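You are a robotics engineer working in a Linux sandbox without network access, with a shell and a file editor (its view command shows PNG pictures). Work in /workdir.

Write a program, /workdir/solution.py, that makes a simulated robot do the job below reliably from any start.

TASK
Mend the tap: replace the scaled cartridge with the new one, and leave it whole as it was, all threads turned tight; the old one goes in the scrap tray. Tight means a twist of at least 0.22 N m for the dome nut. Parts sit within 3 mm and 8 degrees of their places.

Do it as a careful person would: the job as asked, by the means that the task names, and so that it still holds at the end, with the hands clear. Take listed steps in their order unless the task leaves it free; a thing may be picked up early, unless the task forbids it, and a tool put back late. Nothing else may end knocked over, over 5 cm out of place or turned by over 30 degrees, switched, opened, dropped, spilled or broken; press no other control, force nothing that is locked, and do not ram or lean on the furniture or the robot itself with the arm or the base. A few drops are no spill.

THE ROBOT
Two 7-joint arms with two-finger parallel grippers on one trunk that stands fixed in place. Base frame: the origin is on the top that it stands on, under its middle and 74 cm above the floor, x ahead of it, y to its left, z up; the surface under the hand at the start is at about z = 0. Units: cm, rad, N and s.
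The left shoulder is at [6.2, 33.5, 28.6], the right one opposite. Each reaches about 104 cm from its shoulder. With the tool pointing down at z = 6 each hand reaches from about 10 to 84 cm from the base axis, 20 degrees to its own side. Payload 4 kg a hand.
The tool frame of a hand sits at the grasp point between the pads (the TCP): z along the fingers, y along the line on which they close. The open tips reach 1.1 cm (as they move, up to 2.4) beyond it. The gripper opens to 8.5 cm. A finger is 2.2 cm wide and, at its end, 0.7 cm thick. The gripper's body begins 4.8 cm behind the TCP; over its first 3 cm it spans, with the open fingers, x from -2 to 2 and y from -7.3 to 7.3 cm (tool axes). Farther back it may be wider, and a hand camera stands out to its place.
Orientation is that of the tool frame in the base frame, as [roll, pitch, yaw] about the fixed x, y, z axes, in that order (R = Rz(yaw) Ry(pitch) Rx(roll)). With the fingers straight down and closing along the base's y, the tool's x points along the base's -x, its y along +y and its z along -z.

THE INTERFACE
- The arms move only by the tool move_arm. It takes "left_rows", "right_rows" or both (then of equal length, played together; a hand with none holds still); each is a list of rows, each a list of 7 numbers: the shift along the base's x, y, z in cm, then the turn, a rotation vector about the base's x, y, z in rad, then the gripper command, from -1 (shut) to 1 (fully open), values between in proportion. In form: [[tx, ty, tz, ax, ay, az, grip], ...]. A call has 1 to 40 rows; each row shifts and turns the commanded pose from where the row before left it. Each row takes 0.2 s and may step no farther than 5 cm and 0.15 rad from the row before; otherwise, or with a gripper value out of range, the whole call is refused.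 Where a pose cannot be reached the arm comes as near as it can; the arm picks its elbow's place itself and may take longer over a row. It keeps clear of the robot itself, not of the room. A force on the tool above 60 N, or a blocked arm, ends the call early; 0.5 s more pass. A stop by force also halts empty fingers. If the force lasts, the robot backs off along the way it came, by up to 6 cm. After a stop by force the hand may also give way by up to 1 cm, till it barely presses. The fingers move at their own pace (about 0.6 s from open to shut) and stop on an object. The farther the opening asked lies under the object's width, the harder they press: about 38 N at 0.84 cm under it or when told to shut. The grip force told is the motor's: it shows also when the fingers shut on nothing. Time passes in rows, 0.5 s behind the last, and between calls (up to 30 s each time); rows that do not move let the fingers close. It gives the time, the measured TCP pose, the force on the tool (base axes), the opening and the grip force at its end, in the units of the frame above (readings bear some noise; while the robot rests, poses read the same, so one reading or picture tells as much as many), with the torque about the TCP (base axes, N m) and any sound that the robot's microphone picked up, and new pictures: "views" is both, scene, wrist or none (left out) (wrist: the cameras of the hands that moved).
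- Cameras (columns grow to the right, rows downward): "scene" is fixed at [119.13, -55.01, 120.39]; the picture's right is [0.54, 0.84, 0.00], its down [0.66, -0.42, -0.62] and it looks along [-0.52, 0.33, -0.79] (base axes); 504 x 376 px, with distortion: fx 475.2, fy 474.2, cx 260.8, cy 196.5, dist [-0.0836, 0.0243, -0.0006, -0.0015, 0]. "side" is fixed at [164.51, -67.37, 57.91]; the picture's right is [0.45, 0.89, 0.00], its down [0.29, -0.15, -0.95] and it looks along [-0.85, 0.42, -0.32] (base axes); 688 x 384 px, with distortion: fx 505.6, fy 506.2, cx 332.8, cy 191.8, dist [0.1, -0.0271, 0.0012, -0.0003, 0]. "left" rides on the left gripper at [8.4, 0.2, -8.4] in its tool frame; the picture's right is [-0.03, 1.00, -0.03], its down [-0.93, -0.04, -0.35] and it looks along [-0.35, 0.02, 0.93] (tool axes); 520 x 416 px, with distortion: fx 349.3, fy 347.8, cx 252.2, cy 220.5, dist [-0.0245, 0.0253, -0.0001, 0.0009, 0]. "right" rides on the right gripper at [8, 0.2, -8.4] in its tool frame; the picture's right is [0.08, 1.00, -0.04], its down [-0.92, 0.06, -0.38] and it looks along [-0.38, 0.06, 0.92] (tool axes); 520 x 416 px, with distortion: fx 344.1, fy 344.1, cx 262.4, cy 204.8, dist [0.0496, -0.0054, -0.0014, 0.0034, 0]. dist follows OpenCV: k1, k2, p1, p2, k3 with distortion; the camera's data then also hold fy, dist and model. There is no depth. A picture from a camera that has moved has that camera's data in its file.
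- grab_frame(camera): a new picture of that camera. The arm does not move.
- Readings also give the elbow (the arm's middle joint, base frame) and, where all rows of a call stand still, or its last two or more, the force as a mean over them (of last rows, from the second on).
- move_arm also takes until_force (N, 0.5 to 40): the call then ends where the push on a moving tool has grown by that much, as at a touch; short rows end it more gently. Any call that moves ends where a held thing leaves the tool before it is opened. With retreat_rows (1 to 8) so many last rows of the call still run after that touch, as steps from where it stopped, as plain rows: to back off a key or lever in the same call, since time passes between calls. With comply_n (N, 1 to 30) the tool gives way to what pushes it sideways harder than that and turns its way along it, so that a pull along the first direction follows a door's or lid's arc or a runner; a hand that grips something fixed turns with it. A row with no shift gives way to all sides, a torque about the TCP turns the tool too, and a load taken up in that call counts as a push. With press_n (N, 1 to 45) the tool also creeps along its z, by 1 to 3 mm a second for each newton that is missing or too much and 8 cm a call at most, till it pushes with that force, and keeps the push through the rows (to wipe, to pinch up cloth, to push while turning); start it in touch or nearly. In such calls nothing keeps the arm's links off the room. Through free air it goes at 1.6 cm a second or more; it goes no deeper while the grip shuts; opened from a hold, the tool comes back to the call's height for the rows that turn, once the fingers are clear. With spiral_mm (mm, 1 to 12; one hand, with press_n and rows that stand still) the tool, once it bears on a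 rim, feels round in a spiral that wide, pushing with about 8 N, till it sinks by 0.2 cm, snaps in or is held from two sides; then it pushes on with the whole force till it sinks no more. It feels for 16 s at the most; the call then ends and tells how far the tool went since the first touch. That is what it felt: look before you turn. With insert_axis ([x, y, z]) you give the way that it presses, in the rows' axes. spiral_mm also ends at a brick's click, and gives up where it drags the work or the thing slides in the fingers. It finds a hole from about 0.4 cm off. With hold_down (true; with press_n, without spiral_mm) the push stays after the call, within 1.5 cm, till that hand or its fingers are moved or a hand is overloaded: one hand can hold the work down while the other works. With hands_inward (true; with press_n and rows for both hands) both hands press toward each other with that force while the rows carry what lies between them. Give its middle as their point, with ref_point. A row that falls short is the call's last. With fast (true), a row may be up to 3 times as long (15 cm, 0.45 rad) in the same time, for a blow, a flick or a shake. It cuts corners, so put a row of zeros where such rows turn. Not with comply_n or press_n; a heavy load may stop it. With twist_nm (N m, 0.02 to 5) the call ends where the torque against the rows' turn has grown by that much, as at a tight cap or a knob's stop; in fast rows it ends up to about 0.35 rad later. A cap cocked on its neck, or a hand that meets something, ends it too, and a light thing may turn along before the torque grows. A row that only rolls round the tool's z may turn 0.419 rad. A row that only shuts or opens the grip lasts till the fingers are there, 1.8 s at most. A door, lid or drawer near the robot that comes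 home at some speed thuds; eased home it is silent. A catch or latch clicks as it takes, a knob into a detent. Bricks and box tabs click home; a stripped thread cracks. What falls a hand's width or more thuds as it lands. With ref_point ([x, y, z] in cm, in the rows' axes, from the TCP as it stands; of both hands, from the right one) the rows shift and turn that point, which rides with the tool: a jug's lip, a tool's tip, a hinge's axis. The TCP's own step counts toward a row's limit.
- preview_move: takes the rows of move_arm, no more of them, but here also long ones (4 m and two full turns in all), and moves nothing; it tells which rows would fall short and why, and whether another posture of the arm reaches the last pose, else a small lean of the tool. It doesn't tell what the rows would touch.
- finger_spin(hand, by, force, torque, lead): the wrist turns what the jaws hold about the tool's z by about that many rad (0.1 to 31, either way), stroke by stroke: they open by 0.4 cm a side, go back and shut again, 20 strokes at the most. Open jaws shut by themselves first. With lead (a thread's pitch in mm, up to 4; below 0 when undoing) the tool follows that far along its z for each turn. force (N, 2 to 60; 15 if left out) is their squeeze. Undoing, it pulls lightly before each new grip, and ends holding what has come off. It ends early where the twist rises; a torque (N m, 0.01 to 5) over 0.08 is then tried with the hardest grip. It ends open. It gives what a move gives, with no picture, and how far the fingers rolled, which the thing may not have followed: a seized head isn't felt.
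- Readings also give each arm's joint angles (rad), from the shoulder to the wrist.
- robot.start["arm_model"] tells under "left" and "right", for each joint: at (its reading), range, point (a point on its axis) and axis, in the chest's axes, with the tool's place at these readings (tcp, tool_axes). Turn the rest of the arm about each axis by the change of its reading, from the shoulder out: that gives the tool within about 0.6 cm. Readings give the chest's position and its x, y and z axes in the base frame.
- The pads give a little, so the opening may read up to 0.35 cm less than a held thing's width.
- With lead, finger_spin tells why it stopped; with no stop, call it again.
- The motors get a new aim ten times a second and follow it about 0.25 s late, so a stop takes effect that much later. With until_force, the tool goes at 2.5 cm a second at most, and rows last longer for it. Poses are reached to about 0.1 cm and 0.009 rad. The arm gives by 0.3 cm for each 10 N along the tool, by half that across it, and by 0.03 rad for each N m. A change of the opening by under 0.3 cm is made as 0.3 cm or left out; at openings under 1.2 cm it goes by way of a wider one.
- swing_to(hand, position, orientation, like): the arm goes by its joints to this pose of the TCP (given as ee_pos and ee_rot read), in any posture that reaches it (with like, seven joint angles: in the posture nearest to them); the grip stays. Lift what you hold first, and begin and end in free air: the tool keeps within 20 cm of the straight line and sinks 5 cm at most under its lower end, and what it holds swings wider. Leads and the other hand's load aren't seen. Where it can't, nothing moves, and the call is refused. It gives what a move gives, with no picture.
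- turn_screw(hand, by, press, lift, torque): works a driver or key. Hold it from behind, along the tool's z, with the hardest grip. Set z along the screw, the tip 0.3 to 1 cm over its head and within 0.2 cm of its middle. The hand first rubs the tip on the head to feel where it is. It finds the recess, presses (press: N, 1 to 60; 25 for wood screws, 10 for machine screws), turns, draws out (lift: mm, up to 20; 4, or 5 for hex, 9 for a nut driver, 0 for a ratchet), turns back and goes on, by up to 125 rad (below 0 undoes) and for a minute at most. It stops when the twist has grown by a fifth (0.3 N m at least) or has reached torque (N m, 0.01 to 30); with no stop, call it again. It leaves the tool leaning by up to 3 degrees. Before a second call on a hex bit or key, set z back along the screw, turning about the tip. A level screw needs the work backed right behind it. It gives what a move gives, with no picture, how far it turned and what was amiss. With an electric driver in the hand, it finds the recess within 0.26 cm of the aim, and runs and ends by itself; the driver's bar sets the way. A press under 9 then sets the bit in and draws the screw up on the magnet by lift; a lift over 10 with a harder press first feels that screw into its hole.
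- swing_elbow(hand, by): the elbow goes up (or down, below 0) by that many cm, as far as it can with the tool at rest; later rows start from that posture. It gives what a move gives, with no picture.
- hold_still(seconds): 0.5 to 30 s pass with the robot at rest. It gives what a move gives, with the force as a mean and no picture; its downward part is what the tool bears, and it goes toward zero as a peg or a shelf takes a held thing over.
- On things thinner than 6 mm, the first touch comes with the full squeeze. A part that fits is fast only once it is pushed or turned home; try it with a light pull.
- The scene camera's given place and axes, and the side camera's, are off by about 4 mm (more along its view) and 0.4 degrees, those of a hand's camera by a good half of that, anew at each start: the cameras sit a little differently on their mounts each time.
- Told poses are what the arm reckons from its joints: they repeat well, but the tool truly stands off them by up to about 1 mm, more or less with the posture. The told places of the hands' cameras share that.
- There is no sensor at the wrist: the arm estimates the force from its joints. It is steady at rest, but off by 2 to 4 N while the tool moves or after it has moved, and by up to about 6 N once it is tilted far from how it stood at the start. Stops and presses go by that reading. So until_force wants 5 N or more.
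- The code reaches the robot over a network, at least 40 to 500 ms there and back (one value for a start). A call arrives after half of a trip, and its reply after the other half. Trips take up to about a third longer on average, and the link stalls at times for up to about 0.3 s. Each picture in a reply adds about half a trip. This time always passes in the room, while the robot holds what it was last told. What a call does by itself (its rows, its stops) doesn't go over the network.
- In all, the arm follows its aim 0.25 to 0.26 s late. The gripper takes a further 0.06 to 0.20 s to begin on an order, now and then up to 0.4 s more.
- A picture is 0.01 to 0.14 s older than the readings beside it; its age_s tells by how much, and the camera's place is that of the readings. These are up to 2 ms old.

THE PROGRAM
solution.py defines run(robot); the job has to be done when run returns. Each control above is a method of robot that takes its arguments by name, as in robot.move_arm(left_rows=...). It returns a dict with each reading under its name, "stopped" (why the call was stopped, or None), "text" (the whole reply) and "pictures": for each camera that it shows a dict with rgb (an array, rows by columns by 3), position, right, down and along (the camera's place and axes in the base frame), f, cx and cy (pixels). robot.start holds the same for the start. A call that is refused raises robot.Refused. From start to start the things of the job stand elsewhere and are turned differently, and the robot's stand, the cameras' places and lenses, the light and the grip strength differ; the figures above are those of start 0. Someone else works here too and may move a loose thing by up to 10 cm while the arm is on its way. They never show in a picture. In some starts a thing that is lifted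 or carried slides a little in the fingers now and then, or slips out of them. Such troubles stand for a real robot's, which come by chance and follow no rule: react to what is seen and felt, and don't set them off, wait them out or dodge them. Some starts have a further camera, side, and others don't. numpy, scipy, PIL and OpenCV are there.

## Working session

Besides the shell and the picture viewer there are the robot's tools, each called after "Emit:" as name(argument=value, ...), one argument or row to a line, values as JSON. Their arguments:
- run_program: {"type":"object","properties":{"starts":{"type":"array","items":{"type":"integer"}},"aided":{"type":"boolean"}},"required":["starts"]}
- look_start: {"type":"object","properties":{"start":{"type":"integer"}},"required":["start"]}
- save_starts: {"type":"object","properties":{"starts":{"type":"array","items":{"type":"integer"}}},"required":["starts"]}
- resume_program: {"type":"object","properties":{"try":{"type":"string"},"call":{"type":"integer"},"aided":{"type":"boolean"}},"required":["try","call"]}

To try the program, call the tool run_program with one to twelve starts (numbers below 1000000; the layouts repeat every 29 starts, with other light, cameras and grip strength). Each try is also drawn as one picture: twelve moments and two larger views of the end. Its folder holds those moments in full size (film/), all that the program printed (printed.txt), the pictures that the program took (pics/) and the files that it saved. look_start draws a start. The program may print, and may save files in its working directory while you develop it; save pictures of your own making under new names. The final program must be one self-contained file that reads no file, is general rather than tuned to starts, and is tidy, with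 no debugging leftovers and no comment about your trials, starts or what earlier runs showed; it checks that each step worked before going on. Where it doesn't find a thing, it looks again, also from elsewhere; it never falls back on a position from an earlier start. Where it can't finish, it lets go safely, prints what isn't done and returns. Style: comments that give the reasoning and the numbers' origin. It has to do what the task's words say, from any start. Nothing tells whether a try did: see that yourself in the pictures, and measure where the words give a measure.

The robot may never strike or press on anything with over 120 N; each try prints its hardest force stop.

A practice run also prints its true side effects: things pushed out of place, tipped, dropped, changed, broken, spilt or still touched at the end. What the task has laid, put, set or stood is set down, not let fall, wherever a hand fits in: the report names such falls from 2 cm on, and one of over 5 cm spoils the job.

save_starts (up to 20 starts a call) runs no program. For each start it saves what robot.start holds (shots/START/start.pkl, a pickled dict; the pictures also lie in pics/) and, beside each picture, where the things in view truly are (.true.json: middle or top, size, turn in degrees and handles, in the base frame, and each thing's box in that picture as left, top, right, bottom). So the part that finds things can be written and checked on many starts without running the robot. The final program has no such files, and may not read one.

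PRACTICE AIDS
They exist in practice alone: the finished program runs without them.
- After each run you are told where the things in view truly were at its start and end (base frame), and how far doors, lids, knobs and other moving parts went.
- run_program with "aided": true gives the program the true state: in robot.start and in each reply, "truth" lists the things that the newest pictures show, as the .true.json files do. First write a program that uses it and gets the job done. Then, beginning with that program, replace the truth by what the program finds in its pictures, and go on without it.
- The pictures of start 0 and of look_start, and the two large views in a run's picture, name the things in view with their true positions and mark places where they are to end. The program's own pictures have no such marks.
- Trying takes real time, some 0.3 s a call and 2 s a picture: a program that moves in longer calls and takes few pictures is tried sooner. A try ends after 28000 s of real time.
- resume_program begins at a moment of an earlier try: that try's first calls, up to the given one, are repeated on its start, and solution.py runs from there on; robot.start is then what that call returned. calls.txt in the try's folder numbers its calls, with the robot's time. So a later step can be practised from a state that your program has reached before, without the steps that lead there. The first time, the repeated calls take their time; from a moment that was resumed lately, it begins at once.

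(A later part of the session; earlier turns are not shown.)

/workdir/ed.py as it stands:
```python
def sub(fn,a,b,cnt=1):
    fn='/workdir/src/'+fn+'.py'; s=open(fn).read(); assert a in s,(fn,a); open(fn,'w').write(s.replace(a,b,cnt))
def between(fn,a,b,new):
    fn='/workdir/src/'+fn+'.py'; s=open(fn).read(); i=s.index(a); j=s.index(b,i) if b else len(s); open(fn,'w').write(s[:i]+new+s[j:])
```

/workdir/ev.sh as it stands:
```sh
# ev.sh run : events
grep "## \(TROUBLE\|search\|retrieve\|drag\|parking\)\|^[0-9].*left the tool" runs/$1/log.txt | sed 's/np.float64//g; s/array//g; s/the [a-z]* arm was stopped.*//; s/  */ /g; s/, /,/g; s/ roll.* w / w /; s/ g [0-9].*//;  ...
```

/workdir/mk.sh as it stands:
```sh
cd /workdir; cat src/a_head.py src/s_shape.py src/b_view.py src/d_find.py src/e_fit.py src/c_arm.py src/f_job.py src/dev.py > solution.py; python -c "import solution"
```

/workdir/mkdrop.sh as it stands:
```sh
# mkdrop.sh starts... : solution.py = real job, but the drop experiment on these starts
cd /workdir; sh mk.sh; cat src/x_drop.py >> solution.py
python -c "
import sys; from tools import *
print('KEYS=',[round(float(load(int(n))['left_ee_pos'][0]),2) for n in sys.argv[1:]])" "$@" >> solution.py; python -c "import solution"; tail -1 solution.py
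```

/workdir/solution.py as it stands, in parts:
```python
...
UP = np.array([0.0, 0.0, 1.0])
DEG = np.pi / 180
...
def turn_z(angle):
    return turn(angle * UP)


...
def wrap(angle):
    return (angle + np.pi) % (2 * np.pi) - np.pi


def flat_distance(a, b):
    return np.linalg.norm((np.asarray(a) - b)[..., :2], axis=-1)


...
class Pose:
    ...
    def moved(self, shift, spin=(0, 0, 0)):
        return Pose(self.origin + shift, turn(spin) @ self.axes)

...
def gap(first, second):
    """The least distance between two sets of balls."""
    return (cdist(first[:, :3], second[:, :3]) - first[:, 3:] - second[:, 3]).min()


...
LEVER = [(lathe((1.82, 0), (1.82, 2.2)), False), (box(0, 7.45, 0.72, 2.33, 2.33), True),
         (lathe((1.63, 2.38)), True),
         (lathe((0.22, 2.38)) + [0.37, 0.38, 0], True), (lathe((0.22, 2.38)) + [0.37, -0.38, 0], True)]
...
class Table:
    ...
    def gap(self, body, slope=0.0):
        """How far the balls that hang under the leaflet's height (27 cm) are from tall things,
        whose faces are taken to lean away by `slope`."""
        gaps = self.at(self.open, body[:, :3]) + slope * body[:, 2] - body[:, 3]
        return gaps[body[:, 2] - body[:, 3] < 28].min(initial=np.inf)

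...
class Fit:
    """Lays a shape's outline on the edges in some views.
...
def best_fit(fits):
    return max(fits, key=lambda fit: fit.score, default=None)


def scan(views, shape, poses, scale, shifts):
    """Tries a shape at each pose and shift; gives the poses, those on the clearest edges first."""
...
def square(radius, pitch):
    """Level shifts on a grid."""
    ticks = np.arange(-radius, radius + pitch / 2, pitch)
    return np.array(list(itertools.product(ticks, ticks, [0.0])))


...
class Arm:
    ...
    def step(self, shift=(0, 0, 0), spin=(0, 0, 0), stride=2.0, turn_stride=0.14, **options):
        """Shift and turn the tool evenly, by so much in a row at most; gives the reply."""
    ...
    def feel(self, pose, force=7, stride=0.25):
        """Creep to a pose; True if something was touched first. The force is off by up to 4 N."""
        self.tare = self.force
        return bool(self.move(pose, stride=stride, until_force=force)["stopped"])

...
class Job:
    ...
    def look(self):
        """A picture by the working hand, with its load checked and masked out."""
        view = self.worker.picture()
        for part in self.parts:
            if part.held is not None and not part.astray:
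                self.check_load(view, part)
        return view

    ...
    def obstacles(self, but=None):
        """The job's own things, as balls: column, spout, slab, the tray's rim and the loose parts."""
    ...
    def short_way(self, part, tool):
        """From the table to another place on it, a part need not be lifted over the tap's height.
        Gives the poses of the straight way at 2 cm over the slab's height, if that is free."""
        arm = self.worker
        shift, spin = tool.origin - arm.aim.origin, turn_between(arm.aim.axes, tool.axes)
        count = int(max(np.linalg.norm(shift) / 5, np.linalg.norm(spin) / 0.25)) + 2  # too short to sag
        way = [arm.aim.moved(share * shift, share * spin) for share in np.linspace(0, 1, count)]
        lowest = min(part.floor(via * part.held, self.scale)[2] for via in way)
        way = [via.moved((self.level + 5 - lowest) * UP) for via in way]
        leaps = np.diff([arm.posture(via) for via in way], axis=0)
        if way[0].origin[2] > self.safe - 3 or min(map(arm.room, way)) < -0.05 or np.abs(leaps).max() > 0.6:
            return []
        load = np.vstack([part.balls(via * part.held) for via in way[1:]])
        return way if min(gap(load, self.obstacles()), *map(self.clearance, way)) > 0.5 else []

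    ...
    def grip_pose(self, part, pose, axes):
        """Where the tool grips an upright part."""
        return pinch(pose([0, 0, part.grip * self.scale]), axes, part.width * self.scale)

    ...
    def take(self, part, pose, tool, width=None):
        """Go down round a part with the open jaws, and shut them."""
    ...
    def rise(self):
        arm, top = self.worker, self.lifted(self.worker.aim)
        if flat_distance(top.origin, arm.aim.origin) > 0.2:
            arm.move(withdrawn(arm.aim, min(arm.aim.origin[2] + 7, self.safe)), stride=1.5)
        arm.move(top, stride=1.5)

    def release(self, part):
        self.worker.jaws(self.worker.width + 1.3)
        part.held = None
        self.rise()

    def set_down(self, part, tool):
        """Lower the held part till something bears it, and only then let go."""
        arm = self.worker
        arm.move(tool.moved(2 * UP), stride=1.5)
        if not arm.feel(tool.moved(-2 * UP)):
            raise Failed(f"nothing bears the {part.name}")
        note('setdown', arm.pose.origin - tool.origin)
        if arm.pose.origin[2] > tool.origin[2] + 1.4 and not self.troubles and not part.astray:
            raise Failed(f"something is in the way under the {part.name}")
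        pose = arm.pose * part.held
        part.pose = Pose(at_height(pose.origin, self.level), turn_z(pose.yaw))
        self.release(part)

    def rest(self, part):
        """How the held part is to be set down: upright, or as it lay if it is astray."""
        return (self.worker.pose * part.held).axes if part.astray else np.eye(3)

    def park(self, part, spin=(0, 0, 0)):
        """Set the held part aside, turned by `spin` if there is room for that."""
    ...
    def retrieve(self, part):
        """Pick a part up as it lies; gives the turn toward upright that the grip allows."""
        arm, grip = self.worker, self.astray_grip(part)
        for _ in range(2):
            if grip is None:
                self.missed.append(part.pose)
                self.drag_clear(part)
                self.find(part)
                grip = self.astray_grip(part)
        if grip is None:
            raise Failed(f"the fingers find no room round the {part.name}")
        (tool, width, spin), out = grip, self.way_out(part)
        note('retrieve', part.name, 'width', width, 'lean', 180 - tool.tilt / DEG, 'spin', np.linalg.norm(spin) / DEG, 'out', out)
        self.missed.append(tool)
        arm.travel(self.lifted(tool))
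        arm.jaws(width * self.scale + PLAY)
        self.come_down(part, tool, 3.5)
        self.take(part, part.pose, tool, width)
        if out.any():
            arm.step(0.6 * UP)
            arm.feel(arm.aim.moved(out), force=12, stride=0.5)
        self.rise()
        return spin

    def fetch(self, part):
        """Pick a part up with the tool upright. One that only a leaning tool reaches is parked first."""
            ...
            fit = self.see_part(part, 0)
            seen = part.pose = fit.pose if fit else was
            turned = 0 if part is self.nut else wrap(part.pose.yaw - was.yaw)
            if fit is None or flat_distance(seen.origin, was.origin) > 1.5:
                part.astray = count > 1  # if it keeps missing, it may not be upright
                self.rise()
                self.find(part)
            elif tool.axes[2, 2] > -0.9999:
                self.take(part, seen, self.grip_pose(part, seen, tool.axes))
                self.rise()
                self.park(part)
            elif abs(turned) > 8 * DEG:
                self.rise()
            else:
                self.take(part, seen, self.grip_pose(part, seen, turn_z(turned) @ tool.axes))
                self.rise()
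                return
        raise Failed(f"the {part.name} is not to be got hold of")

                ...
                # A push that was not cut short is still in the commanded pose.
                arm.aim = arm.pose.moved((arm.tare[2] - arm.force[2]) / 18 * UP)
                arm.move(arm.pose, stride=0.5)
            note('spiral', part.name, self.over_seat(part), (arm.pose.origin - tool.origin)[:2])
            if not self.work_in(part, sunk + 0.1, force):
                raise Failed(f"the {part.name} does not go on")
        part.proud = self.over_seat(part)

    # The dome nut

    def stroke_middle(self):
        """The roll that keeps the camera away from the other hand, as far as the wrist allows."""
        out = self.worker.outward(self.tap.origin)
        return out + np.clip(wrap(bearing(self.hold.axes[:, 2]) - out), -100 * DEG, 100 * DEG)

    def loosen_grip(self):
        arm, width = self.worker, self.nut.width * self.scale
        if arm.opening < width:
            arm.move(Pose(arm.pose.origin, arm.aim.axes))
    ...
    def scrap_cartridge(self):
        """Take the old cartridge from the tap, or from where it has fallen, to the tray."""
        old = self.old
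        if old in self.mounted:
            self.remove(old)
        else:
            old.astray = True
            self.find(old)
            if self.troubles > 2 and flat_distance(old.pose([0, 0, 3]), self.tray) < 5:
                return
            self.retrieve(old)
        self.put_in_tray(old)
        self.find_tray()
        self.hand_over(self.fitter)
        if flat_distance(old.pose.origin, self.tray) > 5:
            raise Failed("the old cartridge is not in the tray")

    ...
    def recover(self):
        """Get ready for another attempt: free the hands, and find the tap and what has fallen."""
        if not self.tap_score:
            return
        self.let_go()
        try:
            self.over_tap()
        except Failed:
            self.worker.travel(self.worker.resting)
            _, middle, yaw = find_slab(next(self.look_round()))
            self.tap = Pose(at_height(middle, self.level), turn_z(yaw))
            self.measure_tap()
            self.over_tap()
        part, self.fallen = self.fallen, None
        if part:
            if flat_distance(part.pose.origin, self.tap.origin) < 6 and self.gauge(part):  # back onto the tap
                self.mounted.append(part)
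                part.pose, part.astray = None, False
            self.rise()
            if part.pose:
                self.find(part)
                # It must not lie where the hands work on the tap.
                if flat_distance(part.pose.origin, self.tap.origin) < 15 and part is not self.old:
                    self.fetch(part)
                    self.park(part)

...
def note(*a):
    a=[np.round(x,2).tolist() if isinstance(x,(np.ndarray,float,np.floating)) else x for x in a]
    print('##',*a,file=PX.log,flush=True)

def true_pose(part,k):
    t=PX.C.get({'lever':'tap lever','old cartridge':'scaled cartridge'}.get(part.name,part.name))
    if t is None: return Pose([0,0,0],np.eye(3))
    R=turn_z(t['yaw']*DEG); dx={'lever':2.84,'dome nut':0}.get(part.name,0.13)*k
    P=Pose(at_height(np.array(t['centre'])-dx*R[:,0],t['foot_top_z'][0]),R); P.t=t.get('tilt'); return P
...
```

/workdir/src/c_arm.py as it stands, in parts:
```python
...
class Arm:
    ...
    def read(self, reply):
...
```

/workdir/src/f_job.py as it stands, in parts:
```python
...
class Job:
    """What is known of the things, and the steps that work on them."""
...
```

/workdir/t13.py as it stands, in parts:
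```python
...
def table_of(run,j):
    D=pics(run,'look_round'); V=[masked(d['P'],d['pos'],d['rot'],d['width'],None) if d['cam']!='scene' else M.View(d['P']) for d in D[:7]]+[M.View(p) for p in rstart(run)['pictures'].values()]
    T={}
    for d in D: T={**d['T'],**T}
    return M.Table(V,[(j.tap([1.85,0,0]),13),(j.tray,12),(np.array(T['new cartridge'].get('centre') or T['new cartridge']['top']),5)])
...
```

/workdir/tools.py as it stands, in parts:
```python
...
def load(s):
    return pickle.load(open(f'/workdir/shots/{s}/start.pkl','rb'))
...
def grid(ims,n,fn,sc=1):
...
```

```bash
cd /workdir && python - <<'E'
from ed import *
sub('f_job','''        return way if min(gap(load, self.obstacles()), *map(self.clearance, way)) > 0.5 else []''',
'''        clear = min(gap(load, self.obstacles()), self.table.gap(load), *map(self.clearance, way))
        return way if clear > 0.5 else []''')
sub('f_job','''        """Pick a part up as it lies; gives the turn toward upright that the grip allows."""''','''        """Take hold of a part as it lies; gives the turn toward upright that the grip allows."""''')
sub('f_job','''            arm.feel(arm.aim.moved(out), force=12, stride=0.5)
        self.rise()
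        return spin''','''            arm.feel(arm.aim.moved(out), force=12, stride=0.5)
        return spin''')
sub('f_job','''                self.take(part, seen, self.grip_pose(part, seen, tool.axes))
                self.rise()
''','''                self.take(part, seen, self.grip_pose(part, seen, tool.axes))
''')
sub('f_job','''            self.retrieve(old)
''','''            self.retrieve(old)
            self.rise()
''')
sub('f_job','''                # It must not lie where the hands work on the tap.
                if flat_distance(part.pose.origin, self.tap.origin) < 15 and part is not self.old:
                    self.fetch(part)
                    self.park(part)''','''                # A part that has to wait must not lie where the hands work on the tap.
                if flat_distance(part.pose.origin, self.tap.origin) < 15 and self.old in self.mounted:
                    self.park(part, self.retrieve(part))''')
sub('f_job','''    # The dome nut

''','''    def straighten(self, lever):
        """The lever has about 6 degrees of play on its stem, and may turn as it is let go.
        Its direction is seen to 3 degrees, so only what is clearly more is turned back."""
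        arm, views, seat = self.worker, [self.look()], self.seat(lever).moved(lever.proud * UP)
        turned = [seat.moved(0, angle * DEG * UP) for angle in range(-12, 13, 2)]
        fit = best_fit(Fit(views, LEVER, pose, self.scale, [0.1, 0.1, 0, 0, 0, 0.05], 0.2)
                       for pose in scan(views, LEVER, turned, self.scale, square(0.2, 0.1))[:3] + [seat])
        askew = wrap(fit.pose.yaw - seat.yaw)
        note('askew', askew / DEG, fit.score, 'true', wrap(true_pose(lever, self.scale).yaw - seat.yaw) / DEG)
        if abs(askew) > 4.5 * DEG and fit.score > lever.plain:
            self.take(lever, seat, self.grip_pose(lever, seat, turn_z(askew) @ arm.aim.axes))
            arm.step(spin=-0.8 * askew * UP, turn_stride=0.03)
            self.release(lever)

    # The dome nut

''')
sub('f_job','''            self.release(part)
            part.unchecked = True
''','''            self.release(part)
            if part is self.lever:
                self.straighten(part)
            part.unchecked = True
''')
E
sh mk.sh; cat > t17.py <<'E'
import pickle,sys
import solution as M, numpy as np
from solution import *
sys.modules['__main__'].__dict__.update(View=View,Pose=Pose)
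D=pickle.load(open('/tmp/lev.pkl','rb'))
o=[]
for run,view,seat,k,ty in D:
    views=[view]
    turned=[seat.moved(0,a*DEG*UP) for a in range(-12,13,2)]
    fit=best_fit(Fit(views,LEVER,p,k,[.1,.1,0,0,0,.05],.2) for p in scan(views,LEVER,turned,k,square(.2,.1))[:3]+[seat])
    o.append('%s %.1f/%s s%.2f'%(run[-4:],wrap(fit.pose.yaw-seat.yaw)/DEG,np.round(ty,1),fit.score))
print(' | '.join(o))
E
python t17.py
```

```text
rt14 0.6/178.0 s0.52 | rt14 0.8/178.0 s0.50 | rt16 1.8/175.0 s0.54 | rt16 1.8/175.0 s0.51 | rt20 1.7/-168.0 s0.49 | rt20 1.8/-169.0 s0.48 | rt22 -0.9/-160.0 s0.54 | rt22 -0.6/-160.0 s0.45 | rt23 0.5/85.0 s0.66 | rt23 0.5/85.0 s0.60 | rt24 0.2/86.0 s0.63 | rt24 0.3/86.0 s0.61 | rt25 0.1/-178.0 s0.62 | rt25 -0.0/-178.0 s0.70 | rt28 1.3/170.0 s0.47 | rt28 1.3/170.0 s0.45 | art5 1.5/166.0 s0.47 | art5 1.2/165.0 s0.45 | rt10 1.5/60.0 s0.68 | rt10 1.4/60.0 s0.62 | rt12 1.8/93.0 s0.68 | rt12 1.9/93.0 s0.59 | rt18 -0.0/86.0 s0.77 | rt18 -0.1/86.0 s0.69 | rt21 0.8/116.0 s0.49 | rt21 0.4/116.0 s0.44 | rt26 0.7/-177.0 s0.45 | rt26 0.8/-176.0 s0.41 | rt27 0.1/87.0 s0.53 | rt27 -0.0/87.0 s0.57 | art9 0.6/168.0 s0.49 | art9 0.5/168.0 s0.47 | 1015 -0.0/21.0 s0.61 | 1015 -0.9/21.0 s0.57 | 1016 0.6/71.0 s0.69 | 1016 0.7/71.0 s0.57 | 1017 0.1/87.0 s0.57 | 1017 -0.0/87.0 s0.54 | 1018 0.5/180.0 s0.48 | 1018 0.8/180.0 s0.45 | 1019 -0.7/169.0 s0.44 | 1019 0.2/169.0 s0.54 | 1021 -0.5/169.0 s0.62 | 1021 -0.7/169.0 s0.52 | 1022 1.6/-151.0 s0.47 | 1022 1.6/-151.0 s0.42 | 1023 0.6/177.0 s0.45 | 1023 0.6/177.0 s0.43 | 1026 0.8/-174.0 s0.47 | 1026 0.9/-174.0 s0.44 | 1030 0.9/171.0 s0.47 | 1030 0.8/171.0 s0.47 | 1032 0.4/13.0 s0.51 | 1032 -0.9/13.0 s0.48 | 1034 -0.4/-149.0 s0.54 | 1034 1.1/-149.0 s0.46 | 3011 0.2/86.0 s0.50 | 3011 -1.1/86.0 s0.56 | 3013 1.0/-177.0 s0.40 | 3013 1.0/-177.0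 s0.38 | 3014 -5.9/87.0 s0.69 | 3014 -5.9/87.0 s0.67 | 3015 0.5/170.0 s0.53 | 3015 0.5/170.0 s0.51 | 3016 -0.3/18.0 s0.59 | 3016 -0.2/18.0 s0.60 | 3017 -0.1/71.0 s0.71 | 3017 -0.1/71.0 s0.69 | 3021 0.2/166.0 s0.57 | 3021 0.8/166.0 s0.52 | 3026 0.7/54.0 s0.68 | 3026 0.8/54.0 s0.66 | 3033 0.3/13.0 s0.55 | 3033 -0.1/13.0 s0.63 | 3037 0.4/87.0 s0.74 | 3037 0.5/87.0 s0.65
```

```bash
cd /workdir && cat >> src/x_drop.py <<'E'
_rel=Job.release
def _release(self,part):
    if part is self.lever and part in self.mounted and not hasattr(self,'bent'):
        self.bent=1; self.worker.step(spin=(-1)**int(self.scale*1e4)*7*DEG*UP,turn_stride=.03)
    _rel(self,part)
Job.release=_release
E
sh mkdrop.sh 1 3 7 13 17 22 24 28
```

```text
KEYS= [38.27, 45.77, 42.47, 43.16, 45.92, 42.95, 43.02, 45.39]
```

Emit:
run_program(
  starts=[1,3,7,13,17,22,24,28,2,4,8,19],
  aided=true,
)

```text
start 1: the program ran to its end; ended at 1001 s after 415 calls; force stops 0; side effects: mixer nut on the floor; mixer cartridge is still touched; picture: runs/037_start1/film.png
truly, at the start (base frame, cm): mixer tap body middle [27.7, 2.6, 5.1], turned 71.0 degrees; new cartridge middle [13.0, -14.5, 2.7], turned 90.0 degrees; dome nut middle [27.1, 0.7, 11.1], turned -84.0 degrees; tap lever middle [28.0, 3.6, 14.4], turned 71.0 degrees; scaled cartridge middle [27.1, 0.9, 11.3], turned 71.0 degrees; scrap tray top [22.5, 36.4, -0.3], turned 52.0 degrees; scrap tray middle [22.5, 36.4, 0.3], turned 52.0 degrees
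truly, at the end (base frame, cm): 
dome nut 175 7.5 ([8.9, -23.2, -72.5], 37, 179) LOST 406 ['322:the dome nut is not to be seen']
new cartridge 343 9.0 None OK 165 
calls 415 pics 68 cpu 139

start 3: the program ran to its end; ended at 1270 s after 444 calls; force stops 0; side effects: mixer lever on the floor; mixer cartridge is still touched; picture: runs/037_start3/film.png
truly, at the start (base frame, cm): mixer tap body middle [47.6, 24.6, 4.9], turned -177.0 degrees; new cartridge middle [72.2, 21.9, 2.6], turned 148.0 degrees; dome nut middle [49.5, 24.7, 10.6], turned -58.0 degrees; tap lever middle [46.6, 24.6, 13.7], turned -177.0 degrees; scrap tray top [23.8, 20.6, -0.2], turned 175.0 degrees; mixer tap leaflet middle [53.4, -14.1, 12.6], turned -175.0 degrees; scrap tray middle [23.8, 20.6, 0.5], turned 175.0 degrees
truly, at the end (base frame, cm): mixer tap body middle [47.6, 24.6, 4.9], turned -177.0 degrees; new cartridge middle [72.2, 21.9, 17.3], turned 148.0 degrees; dome nut middle [49.5, 24.7, 10.6], turned -58.0 degrees; tap lever middle [49.3, 42.4, -73.4], turned -107.0 degrees; scaled cartridge middle [49.4, 24.7, 10.8], turned -177.0 degrees; scrap tray top [23.8, 20.6, -0.2], turned 175.0 degrees; baby muslin middle [19.3, -71.3, 13.4], its own corners [[31.9, -56.3, 13.4], [4.2, -58.7, 13.5], [7.2, -85.9, 13.4], [33.9, -83.9, 13.5]], 100% lying open; ironing board middle [16.3, -71.6, -30.8], turned -175.0 degrees; mixer tap leaflet middle [53.4, -14.1, 12.6], turned -175.0 degrees
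real slip
lever 84 9.0 ([8.4, 12.2, 1.2], -166, 180) OK 465 
lever 253 6.5 ([-0.5, -17.7, -72.8], 70, 180) LOST 581 ['423:the lever is not to be seen']
calls 444 pics 88 cpu 474

start 7: the program ran to its end; ended at 1136 s after 526 calls; force stops 0; side effects: mixer nut on the floor; picture: runs/037_start7/film.png
truly, at the start (base frame, cm): mixer tap body middle [38.9, 38.8, 4.9], turned -151.0 degrees; new cartridge middle [65.6, 34.0, 2.6], turned -142.0 degrees; dome nut middle [40.6, 39.7, 10.8], turned 175.0 degrees; tap lever middle [38.0, 38.3, 13.9], turned -151.0 degrees; scrap tray top [17.1, 20.6, -0.3], turned -169.0 degrees; mixer tap leaflet middle [48.7, -7.5, 12.6], turned -149.0 degrees; scrap tray middle [17.1, 20.6, 0.4], turned -169.0 degrees
truly, at the end (base frame, cm): mixer tap body middle [38.7, 38.9, 4.9], turned -149.0 degrees; new cartridge middle [58.0, 42.4, 2.6], turned 0.0 degrees; dome nut middle [35.5, 79.7, -72.4], turned -109.0 degrees; tap lever middle [57.8, 28.9, 0.5], turned 38.0 degrees; scaled cartridge middle [40.3, 39.8, 10.9], turned -150.0 degrees; scrap tray top [17.1, 20.6, -0.3], turned -169.0 degrees; baby muslin middle [29.5, -67.8, 13.3], its own corners [[39.5, -50.9, 13.3], [12.5, -57.7, 13.4], [19.8, -84.1, 13.3], [45.9, -77.8, 13.4]], 100% lying open; ironing board middle [26.6, -68.5, -30.8], turned -166.0 degrees
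dome nut 172 7.5 ([-18.5, -33.5, -71.5], 45, 115) LOST 335 ['291:the dome nut is not to be seen']
real slip
new cartridge 311 6.5 ([-19.0, 18.5, 3.3], 89, 0) OK 57 
real slip
new cartridge 346 7.5 ([-22.2, 23.6, 2.0], 122, 82) OK 348 ['394:l; the commanded pose is now the measured one']
calls 526 pics 89 cpu 157

start 13: the program ran to its end; ended at 1132 s after 445 calls; force stops 0; side effects: mixer lever is still touched; picture: runs/037_start13/film.png
truly, at the start (base frame, cm): mixer tap body middle [47.0, 23.8, 5.3], turned -178.0 degrees; new cartridge middle [66.8, 20.9, 2.9], turned -157.0 degrees; dome nut middle [49.0, 23.9, 11.1], turned -178.0 degrees; tap lever middle [45.9, 23.8, 14.6], turned -178.0 degrees; scaled cartridge middle [48.8, 23.9, 11.4], turned -178.0 degrees; scrap tray top [24.8, 13.3, -0.1], turned -179.0 degrees; mixer tap leaflet middle [46.9, -17.7, 12.7], turned 174.0 degrees; scrap tray middle [24.8, 13.3, 0.6], turned -179.0 degrees
truly, at the end (base frame, cm): mixer tap body middle [46.9, 23.9, 5.3], turned -178.0 degrees; new cartridge middle [69.0, 20.3, 2.9], turned 155.0 degrees; dome nut middle [48.9, 24.0, 11.1], turned -178.0 degrees; tap lever middle [61.0, 9.9, 19.6], turned 35.0 degrees; scaled cartridge middle [48.8, 23.9, 11.4], turned -178.0 degrees; scrap tray top [24.8, 13.3, -0.1], turned -179.0 degrees; baby muslin middle [11.9, -71.9, 13.5], its own corners [[25.6, -57.9, 13.4], [-2.2, -58.2, 13.6], [-1.3, -85.5, 13.4], [25.6, -85.5, 13.6]], 100% lying open; mixer tap leaflet middle [46.9, -17.7, 12.7], turned 174.0 degrees; ironing board middle [9.0, -71.9, -30.7], turned -179.0 degrees; scrap tray middle [24.8, 13.3, 0.6], turned -179.0 degrees
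lever 88 6.5 ([-4.1, 6.3, 4.5], 97, 0) OK 169 
lever 156 7.5 ([-16.5, -2.2, 1.3], -94, 180) OK 527 
lever 344 9.0 ([-18.3, 18.0, 1.3], -111, 180) OK 255 ['399:l; the commanded pose is now the measured one']
calls 445 pics 80 cpu 399

start 17: the program ran to its end; ended at 1130 s after 512 calls; force stops 0; side effects: none; picture: runs/037_start17/film.png
truly, at the start (base frame, cm): mixer tap body middle [26.5, -30.7, 5.4], turned 13.0 degrees; new cartridge middle [18.7, -20.9, 3.0], turned -9.0 degrees; dome nut middle [24.5, -31.1, 11.1], turned 13.0 degrees; tap lever middle [27.4, -30.5, 14.5], turned 13.0 degrees; scrap tray top [68.1, -9.8, 0.1], turned 12.0 degrees; mixer tap leaflet middle [42.5, 24.2, 13.0], turned 22.0 degrees; scrap tray middle [68.1, -9.8, 0.8], turned 12.0 degrees
truly, at the end (base frame, cm): mixer tap body middle [26.5, -30.7, 5.4], turned 13.0 degrees; new cartridge middle [19.5, -6.3, 3.0], turned -71.0 degrees; dome nut middle [24.5, -31.1, 11.1], turned 13.0 degrees; tap lever middle [8.2, -26.6, 0.9], turned -21.0 degrees; scaled cartridge middle [24.7, -31.1, 11.4], turned 13.0 degrees; scrap tray top [68.1, -9.8, 0.1], turned 12.0 degrees; mixer tap leaflet middle [42.5, 24.2, 13.0], turned 22.0 degrees
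lever 91 6.5 ([19.4, 16.9, 1.0], -27, 0) OK 136 
lever 151 6.5 ([-14.8, 8.0, 1.0], -34, 180) LOST 197 ['200:the lever is out of reach', '221:the lever is out of reach', '245:the lever is out of reach']
new cartridge 272 9.0 ([-6.2, 14.9, 1.5], -127, 90) OK 258 
new cartridge 396 7.5 ([5.8, 12.2, 1.5], 1, 90) OK 241 
calls 512 pics 86 cpu 276

start 22: the program ran to its end; ended at 949 s after 430 calls; force stops 0; side effects: mixer cartridge on the floor; picture: runs/037_start22/film.png
truly, at the start (base frame, cm): mixer tap body middle [38.3, 36.2, 5.1], turned -160.0 degrees; new cartridge middle [66.4, 28.5, 2.8], turned 172.0 degrees; dome nut middle [40.2, 36.9, 10.9], turned -160.0 degrees; tap lever middle [37.4, 35.8, 14.3], turned -160.0 degrees; scrap tray top [18.1, 15.3, -0.2], turned -177.0 degrees; mixer tap leaflet middle [56.9, -8.9, 12.6], turned -151.0 degrees; scrap tray middle [18.1, 15.3, 0.5], turned -177.0 degrees
truly, at the end (base frame, cm): mixer tap body middle [38.3, 36.2, 5.1], turned -160.0 degrees; new cartridge middle [31.9, 43.2, -72.8], turned -174.0 degrees; dome nut middle [46.0, 16.4, -67.6], turned 63.0 degrees; tap lever middle [62.7, 37.7, 0.6], turned -33.0 degrees; scaled cartridge middle [40.0, 36.8, 11.2], turned -160.0 degrees; scrap tray top [18.1, 15.3, -0.2], turned -177.0 degrees; scrap tray middle [18.1, 15.3, 0.5], turned -177.0 degrees; baby muslin middle [26.4, -70.7, 13.4], its own corners [[37.1, -54.2, 13.4], [9.8, -60.0, 13.5], [16.1, -86.6, 13.4], [42.4, -81.3, 13.5]], 100% lying open; ironing board middle [23.5, -71.3, -30.8], turned -168.0 degrees; mixer tap leaflet middle [56.9, -8.9, 12.6], turned -151.0 degrees
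dome nut 191 9.0 ([1.7, 21.1, -66.9], -137, 0) LOST 329 ['310:the dome nut is not to be seen']
new cartridge 333 7.5 ([5.5, -8.9, -72.1], -15, 90) LOST 212 ['430:the new cartridge is not to be seen']
calls 430 pics 72 cpu 160

start 24: the program ran to its end; ended at 1015 s after 421 calls; force stops 0; side effects: mixer nut is still touched; picture: runs/037_start24/film.png
truly, at the start (base frame, cm): mixer tap body middle [24.2, 8.0, 4.9], turned 86.0 degrees; new cartridge middle [9.3, -12.3, 2.6], turned 62.0 degrees; dome nut middle [24.1, 6.0, 10.7], turned 163.0 degrees; tap lever middle [24.3, 9.0, 14.0], turned 86.0 degrees; scrap tray top [22.7, 34.2, -0.4], turned 100.0 degrees; scrap tray middle [22.7, 34.2, 0.4], turned 100.0 degrees
truly, at the end (base frame, cm): mixer tap body middle [24.2, 8.0, 4.9], turned 86.0 degrees; new cartridge middle [9.3, -12.3, 2.6], turned 62.0 degrees; dome nut middle [22.6, -25.4, 19.2], turned 59.0 degrees; tap lever middle [17.3, -20.1, 0.4], turned -175.0 degrees; scaled cartridge middle [24.1, 6.2, 11.0], turned 86.0 degrees; scrap tray top [22.7, 34.2, -0.4], turned 100.0 degrees
dome nut 174 7.5 ([2.6, 18.8, 1.3], -28, 0) OK 189 
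dome nut 256 7.5 None OK 421 
calls 421 pics 60 cpu 112

start 28: the program ran to its end; ended at 986 s after 484 calls; force stops 0; side effects: mixer cartridge is still touched; picture: runs/037_start28/film.png
truly, at the start (base frame, cm): mixer tap body middle [60.9, 21.6, 4.5], turned 171.0 degrees; new cartridge middle [73.2, 11.6, 2.3], turned -177.0 degrees; dome nut middle [62.8, 21.3, 10.1], turned 171.0 degrees; tap lever middle [59.9, 21.7, 13.4], turned 171.0 degrees; scrap tray top [25.0, 11.2, -0.6], turned 176.0 degrees; mixer tap leaflet middle [42.7, -24.7, 12.3], turned 175.0 degrees; scrap tray middle [25.0, 11.2, 0.2], turned 176.0 degrees
truly, at the end (base frame, cm): mixer tap body middle [60.9, 21.6, 4.5], turned 171.0 degrees; new cartridge middle [50.2, -1.2, 16.9], turned 163.0 degrees; dome nut middle [40.5, 21.3, 0.4], turned -84.0 degrees; tap lever middle [45.8, 6.6, 0.2], turned -135.0 degrees; scaled cartridge middle [62.6, 21.3, 10.4], turned 171.0 degrees; scrap tray top [25.0, 11.2, -0.6], turned 176.0 degrees; mixer tap leaflet middle [42.7, -24.7, 12.3], turned 175.0 degrees; scrap tray middle [25.0, 11.2, 0.2], turned 176.0 degrees; baby muslin middle [4.1, -74.0, 13.0], its own corners [[19.5, -61.9, 13.0], [-8.1, -58.5, 13.1], [-10.8, -85.8, 13.0], [15.9, -89.2, 13.1]], 100% lying open; ironing board middle [1.2, -73.6, -31.1], turned 173.0 degrees
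dome nut 186 6.5 ([4.7, 20.9, 1.4], -17, 0) OK 157 ['232:l; the commanded pose is now the measured one']
dome nut 267 9.0 ([-23.3, 6.8, 1.4], -164, 0) OK 137 
dome nut 339 6.5 ([4.8, 18.6, 2.6], 2, 90) OK 216 
calls 484 pics 75 cpu 126

start 2: the program ran to its end; ended at 2423 s after 1065 calls; force stops 0; side effects: mixer lever on the floor; picture: runs/037_start2/film.png
truly, at the start (base frame, cm): mixer tap body middle [29.3, 4.3, 4.8], turned 88.0 degrees; new cartridge middle [16.2, -15.2, 2.6], turned 72.0 degrees; dome nut middle [29.2, 2.4, 10.3], turned -140.0 degrees; tap lever middle [29.3, 5.2, 13.3], turned 88.0 degrees; scrap tray top [21.4, 34.8, -0.2], turned 69.0 degrees; scrap tray middle [21.4, 34.8, 0.6], turned 69.0 degrees
truly, at the end (base frame, cm): mixer tap body middle [29.3, 4.3, 4.8], turned 88.0 degrees; new cartridge middle [29.2, 2.5, 10.5], turned 88.0 degrees; dome nut middle [29.2, 2.4, 10.2], turned 126.0 degrees; tap lever middle [30.9, -62.9, -73.4], turned -150.0 degrees; scaled cartridge middle [22.2, 34.9, 3.0], turned 49.0 degrees; scrap tray top [21.4, 34.8, -0.2], turned 69.0 degrees
Trouble with 'take the dome nut off': the left arm was stopped: stopped in row 11 (left hand): the held thing left the tool; the commanded pose is now the measured one
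Trouble with 'take the dome nut off': the left arm was stopped: stopped in row 3 (left hand): the held thing left the tool; the commanded pose is now the measured one
Trouble with 'fit the lever': the left arm was stopped: stopped in row 12 (left hand): the held thing left the tool; the commanded pose is now the measured one
Trouble with 'fit the lever': the lever is not to be seen
Trouble with 'fit the lever': the lever is out of reach
Trouble with 'fit the lever': the lever is out of reach
Trouble with 'fit the lever': the lever is not to be seen
Trouble with 'fit the lever': the lever is not to be seen
Not done: fit the lever
calls 1065 pics 182 cpu 928

start 4: the program ran to its end; ended at 958 s after 481 calls; force stops 0; side effects: none; picture: runs/037_start4/film.png
truly, at the start (base frame, cm): mixer tap body middle [56.3, 14.3, 5.2], turned 169.0 degrees; new cartridge middle [76.4, -1.7, 3.0], turned -175.0 degrees; dome nut middle [58.1, 14.0, 10.8], turned -123.0 degrees; tap lever middle [55.3, 14.5, 13.9], turned 169.0 degrees; scaled cartridge middle [58.0, 14.0, 11.0], turned 169.0 degrees; scrap tray top [28.6, 7.4, 0.2], turned 133.0 degrees; mixer tap leaflet middle [42.9, -30.9, 13.0], turned 174.0 degrees; scrap tray middle [28.6, 7.4, 1.0], turned 133.0 degrees
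truly, at the end (base frame, cm): mixer tap body middle [56.3, 14.3, 5.2], turned 169.0 degrees; new cartridge middle [58.0, 14.0, 11.0], turned 168.0 degrees; dome nut middle [58.1, 14.0, 10.7], turned -135.0 degrees; tap lever middle [55.3, 14.6, 13.9], turned 167.0 degrees; scaled cartridge middle [28.7, 7.7, 3.4], turned 142.0 degrees; scrap tray top [28.6, 7.4, 0.2], turned 133.0 degrees; baby muslin middle [-5.3, -73.5, 13.8], its own corners [[11.7, -63.7, 13.8], [-15.2, -56.5, 13.9], [-21.6, -83.2, 13.8], [4.3, -90.3, 13.9]], 100% lying open
The tap is mended.
calls 481 pics 53 cpu 18

start 8: the program ran to its end; ended at 917 s after 491 calls; force stops 0; side effects: none; picture: runs/037_start8/film.png
truly, at the start (base frame, cm): mixer tap body middle [52.1, 26.9, 5.4], turned 177.0 degrees; new cartridge middle [69.7, 18.0, 3.1], turned 142.0 degrees; dome nut middle [54.0, 26.8, 11.1], turned 177.0 degrees; tap lever middle [51.1, 26.9, 14.5], turned 177.0 degrees; scrap tray top [23.7, 10.0, 0.1], turned 147.0 degrees; scrap tray middle [23.7, 10.0, 0.8], turned 147.0 degrees; mixer tap leaflet middle [58.3, -19.1, 13.0], turned 170.0 degrees
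truly, at the end (base frame, cm): mixer tap body middle [52.0, 27.0, 5.4], turned 178.0 degrees; new cartridge middle [53.9, 26.9, 11.4], turned 178.0 degrees; dome nut middle [54.0, 26.9, 11.1], turned -163.0 degrees; tap lever middle [51.0, 27.1, 14.5], turned 177.0 degrees; scaled cartridge middle [24.3, 10.4, 3.5], turned 75.0 degrees; scrap tray top [23.7, 10.0, 0.1], turned 147.0 degrees; baby muslin middle [11.2, -73.1, 13.7], its own corners [[25.0, -59.2, 13.7], [-2.8, -59.3, 13.9], [-2.1, -86.7, 13.7], [24.8, -86.8, 13.9]], 100% lying open; ironing board middle [8.2, -73.1, -30.4], turned -180.0 degrees
The tap is mended.
calls 491 pics 52 cpu 13

start 19: the program ran to its end; ended at 1550 s after 779 calls; force stops 0; side effects: none; picture: runs/037_start19/film.png
truly, at the start (base frame, cm): mixer tap body middle [30.6, 33.6, 4.6], turned -148.0 degrees; new cartridge middle [58.9, 29.9, 2.4], turned 175.0 degrees; dome nut middle [32.2, 34.5, 10.0], turned -148.0 degrees; tap lever middle [29.8, 33.1, 13.1], turned -148.0 degrees; scrap tray top [13.1, 19.6, -0.3], turned -162.0 degrees; mixer tap leaflet middle [54.5, -8.2, 12.5], turned 180.0 degrees
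truly, at the end (base frame, cm): mixer tap body middle [30.8, 33.6, 4.6], turned -149.0 degrees; new cartridge middle [32.3, 34.4, 10.3], turned -149.0 degrees; dome nut middle [32.4, 34.5, 10.0], turned 178.0 degrees; tap lever middle [30.0, 33.1, 13.1], turned -149.0 degrees; scaled cartridge middle [12.9, 19.8, 2.8], turned 83.0 degrees; scrap tray top [13.1, 19.6, -0.3], turned -162.0 degrees; baby muslin middle [22.1, -71.1, 13.3], its own corners [[32.4, -54.4, 13.2], [5.3, -60.7, 13.4], [12.1, -87.2, 13.2], [38.3, -81.4, 13.4]], 100% lying open; ironing board middle [19.2, -71.8, -30.9], turned -167.0 degrees
Trouble with 'take the lever off': the left arm was stopped: stopped in row 9 (left hand): the held thing left the tool; the commanded pose is now the measured one
Trouble with 'fit the new cartridge': the left arm was stopped: stopped (left hand): the held thing left the tool; the commanded pose is now the measured one
The tap is mended.
calls 779 pics 95 cpu 180
```

```bash
cd /workdir; grep -H "## askew" runs/037_*/log.txt; for r in runs/037_*; do echo "$r: $(grep '## way' $r/log.txt | awk '{printf "%s ",$3}') | $(grep '## TROUBLE' $r/log.txt | grep -v 'left the tool' | cut -c12-80 | sort | uniq -c | tr '\n' ';') ref$(grep -c REFUSED $r/log.txt)"; done; sh ev.sh 037_start2 24; echo; sh ev.sh 037_start17 22
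```

```text
runs/037_start19/log.txt:## askew -7.78 0.52 true -7.07
runs/037_start4/log.txt:## askew -6.48 0.4 true -7.56
runs/037_start8/log.txt:## askew 8.21 0.47 true 6.38
runs/037_start1: 0 10  |       1 the dome nut is not to be seen; ref3
runs/037_start13: 0 3 0 5 0  |  ref0
runs/037_start17: 8 14 6 12 0  |       3 the lever is out of reach; ref19
runs/037_start19: 0 0 8 8 8 5  |  ref0
runs/037_start2: 0 0  |       3 fit the lever the lever is not to be seen ;      2 fit the lever the lever is out of reach ; ref32
runs/037_start22: 0  |       1 the dome nut is not to be seen;      1 the new cartridge is not to be seen; ref2
runs/037_start24: 0 0 9 12 5  |  ref0
runs/037_start28: 0 0 7 0 7  |  ref0
runs/037_start3: 6 9 5  |       1 the lever is not to be seen; ref0
runs/037_start4: 0 0 7  |  ref0
runs/037_start7: 0 10 6 13 0  |       1 the dome nut is not to be seen; ref0
runs/037_start8: 0 0  |  ref0
## parking lever [26.74,-20.04,-0.32] 1.22 [10.14]
## parking dome nut [39.25,44.9,-0.32] 0.0 [7.21]
182 334.3 set_down/move/step l [39.46,44.92,4.64] w 0.0
## TROUBLE take the dome nut off 
184 336.0 rise/move/step l [39.36,44.88,7.42] w 0.0
## TROUBLE take the dome nut off 
## search ((0.63),([38.6,45.7,-0.4]),0,2) MISS 0.2 true [38.6,45.7,0.8] y132.0 t0
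450 807.2 rise/move/step l [26.83,-19.96,19.43] w 2.4
## TROUBLE fit the lever 
## search ((0.18),([ 13.4,-35.7,1.2]),90,89) MISS 82.2 true [30.9,-62.9,-73.4] y-150.0 t0
## search ((0.12),([44.3,15. ,0.6]),82,88) MISS 109.9 true [30.9,-62.9,-73.4] y-150.0 t0
## search ((0.2),([ 13.5,-30. ,1.4]),-93,91) MISS 82.5 true [30.9,-62.9,-73.4] y-150.0 t0
## search ((0.12),([ 36.1,-11.7,1.2]),-98,89) MISS 88.9 true [30.9,-62.9,-73.4] y-150.0 t0
## search ((0.21),([19.8,39.8,1.7]),-114,91) MISS 126.0 true [30.9,-62.9,-73.4] y-150.0 t0
## TROUBLE fit the lever the lever is not to be seen 
## search ((0.21),([ 13.3,-35.8,1.3]),89,90) MISS 82.3 true [30.9,-62.9,-73.4] y-150.0 t0
## search ((0.12),([40.7,21.2,1.4]),80,93) MISS 114.6 true [30.9,-62.9,-73.4] y-150.0 t0
## search ((0.19),([ 13.5,-29.9,1.3]),-93,91) MISS 82.4 true [30.9,-62.9,-73.4] y-150.0 t0
## search ((0.12),([ 36.1,-11.5,1.2]),82,100) MISS 92.1 true [30.9,-62.9,-73.4] y-150.0 t0
## search ((0.21),([19.6,39.8,1.6]),-111,92) MISS 126.0 true [30.9,-62.9,-73.4] y-150.0 t0
## TROUBLE fit the lever the lever is out of reach 
## search ((0.32),([ 9.3,-30.2,1.4]),-91,88) MISS 82.9 true [30.9,-62.9,-73.4] y-150.0 t0
## TROUBLE fit the lever the lever is out of reach 
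## search ((0.13),([ 6.2,-25.9,1.4]),164,92) MISS 87.5 true [30.9,-62.9,-73.4] y-150.0 t0

## search ((0.43),([36.7,-9.4,-0.3]),-15,0) MISS 0.1 true [39.6,-10.1,0.9] y-14.0 t0
## search ((0.34),([ 5.2,-25.4,1.6]),-19,173) MISS 1.0 true [8.2,-26.6,0.9] y-21.0 t180
## search ((0.36),([ 5.2,-25.3,-0. ]),-20,12) MISS 0.3 true [8.2,-26.6,0.9] y-21.0 t180
## TROUBLE the lever is out of reach
## search ((0.4),([ 5.5,-25.5,2.2]),-21,178) MISS 0.0 true [8.2,-26.6,0.9] y-21.0 t180
## TROUBLE the lever is out of reach
## search ((0.32),([ 5.5,-25.6,2.2]),-21,178) MISS 0.1 true [8.2,-26.6,0.9] y-21.0 t180
## TROUBLE the lever is out of reach
## search ((0.46),([ 18.2,-19.2,1.5]),-114,90) MISS 0.1 true [15.1,-18.0,1.4] y-114.0 t90
## retrieve new cartridge width 3.28 lean 0.0 spin 0.0 out [-0.0,0.0,0.0]
## parking new cartridge [46.94,-8.61,-0.09] -1.57 [14.56]
## search ((0.55),([46.8,-8.4,1.6]),-47,92) MISS 0.1 true [44.5,-10.9,1.4] y-46.0 t90
## retrieve new cartridge width 3.28 lean 45.0 spin 91.67 out [0.0,0.0,0.0]
## parking new cartridge [44.44,-8.61,-0.09] 1.57 [17.05]
## search ((0.54),([44.6,-8.7,-0.2]),139,0) MISS 0.1 true [44.5,-8.5,3.0] y139.0 t0
## search ((0.55),([ 28. ,-21.3,1.5]),-166,91) MISS 0.4 true [27.4,-17.9,1.4] y14.0 t90
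## retrieve new cartridge width 3.28 lean 0.0 spin 0.0 out [0.0,0.0,0.0]
## parking new cartridge [41.97,-13.63,-0.09] -1.57 [12.97]
## search ((0.62),([ 41.8,-13.6,1.6]),128,92) MISS 0.4 true [44.7,-11.6,1.4] y-52.0 t90
## retrieve new cartridge width 3.28 lean 45.0 spin 92.0 out [0.0,0.0,0.0]
## parking new cartridge [19.47,-6.13,-0.09] 1.05 [10.47]
## search ((0.49),([19.3,-6.3,-0.2]),111,0) MISS 0.2 true [19.4,-6.1,3.0] y90.0 t0
```

```bash
cd /workdir && sed -n 1,40p t13.py | cut -c1-260; cat > t18.py <<'E'
from t13 import *
import re
ims=[]
for run in sys.argv[1:]:
    d=list(rp2(run,'check_tap'))[0]; j=job(run,d); T=table_of(run,j)
    im=np.dstack([(T.bare>0)*150+ (T.open<0)*100,(T.bare>0)*150,(T.bare>0)*150]).astype(np.uint8).copy()
    px=lambda p:tuple(((np.array(p[:2])-T.corner)/M.CELL).astype(int).tolist())
    cv2.circle(im,px(j.tap.origin),5,(255,255,0),-1); cv2.circle(im,px(j.tray),13,(255,0,0),1); cv2.circle(im,px(d['TT']['new cartridge']['centre']),3,(0,100,255),-1)
    for s in (1,-1): cv2.circle(im,px([6.2,33.5*s]),8,(255,255,255),1)
    for m in re.findall(r'## parking [a-z ]+ (\[.*?\])',open(f'runs/{run}/log.txt').read())[:2]: cv2.circle(im,px(eval(m)),4,(0,255,0),-1)
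    ims.append(im[20:280])
grid(ims,5,'v/park1.png')
E
python t18.py 036_start3011 036_start3012 036_start3013 036_start3014 036_start3015 036_start3016 036_start3017 036_start3021 036_start3026 037_start2 037_start19 037_start7 037_start17 037_start3 037_start28
```

```text
# offline: see_astray + grip choice on logged sets
from t11 import *
import mock
def table_of(run,j):
    D=pics(run,'look_round'); V=[masked(d['P'],d['pos'],d['rot'],d['width'],None) if d['cam']!='scene' else M.View(d['P']) for d in D[:7]]+[M.View(p) for p in rstart(run)['pictures'].values()]
    T={}
    for d in D: T={**d['T'],**T}
    return M.Table(V,[(j.tap([1.85,0,0]),13),(j.tray,12),(np.array(T['new cartridge'].get('centre') or T['new cartridge']['top']),5)])
def work(a):
    run,n,who=a; D=sets(run)[n]; j,part,t=setup(run,D,who); V=iter([d['v'] for d in D]); j.table=table_of(run,j)
    j.look=lambda:next(V); j.go_round=lambda p:range(3); t0=time.time()
    f=j.see_astray(part,np.array(D[0]['pos']),False); s=f'{a} trust {j.trust(f):.2f} err {np.linalg.norm(centre(part,f,j.scale)-t["centre"]):.1f} tilt {f.pose.tilt/DEG:.0f}/{t["tilt"]} {time.time()-t0:.0f}s'
    part.pose=f.pose; j.worker,j.helper=j.arms if D[0]['cam']=='left' else j.arms[::-1]; j.helper.aim=j.helper.resting
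    out=[]; M.note=lambda *a:out.append([np.round(x,1).tolist() if not isinstance(x,str) else x for x in a[2:]])
    try: j.retrieve(part)
    except M.Failed as e: out.append(e)
    except AttributeError: pass
    return s+str(out)
if __name__=='__main__':
    A=eval(sys.argv[1]); A=[(run,n,who) for run,who,ns in A for n in ns]
    print('\n'.join(Pool(2).map(work,A,1)))Traceback (most recent call last):
  File "/workdir/t18.py", line 5, in <module>
    d=list(rp2(run,'check_tap'))[0]; j=job(run,d); T=table_of(run,j)
                                       ~~~^^^^^^^
  File "/workdir/t9.py", line 7, in job
    j=M.Job(R); T=d['TT']; j.tap,j.scale=tap_truth(T); j.tap=M.Pose(M.at_height(j.tap.origin,d['level']),j.tap.axes); j.scale=d['k']; j.tray=np.array(T['scrap tray']['centre']); return j
                                                                                                                                                      ~^^^^^^^^^^^^^^
KeyError: 'scrap tray'
```

View /workdir/v/park1.png

```text
The path /workdir/v/park1.png does not exist. Please provide a valid path.
```

```bash
cd /workdir && python - <<'E'
s=open('t18.py').read()
s=s.replace("    d=list(rp2(run,'check_tap'))[0]; j=job(run,d); T=table_of(run,j)\n","    try: d=list(rp2(run,'check_tap'))[0]; j=job(run,d); T=table_of(run,j); d['TT']['new cartridge']['centre']\n    except KeyError: print('skip',run); continue\n")
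open('t18.py','w').write(s)
E
python t18.py 036_start3011 036_start3012 036_start3013 036_start3014 036_start3015 036_start3016 036_start3017 036_start3021 036_start3026 037_start2 037_start19 037_start7 037_start17 037_start3 037_start28
```

```text
skip 037_start17
```

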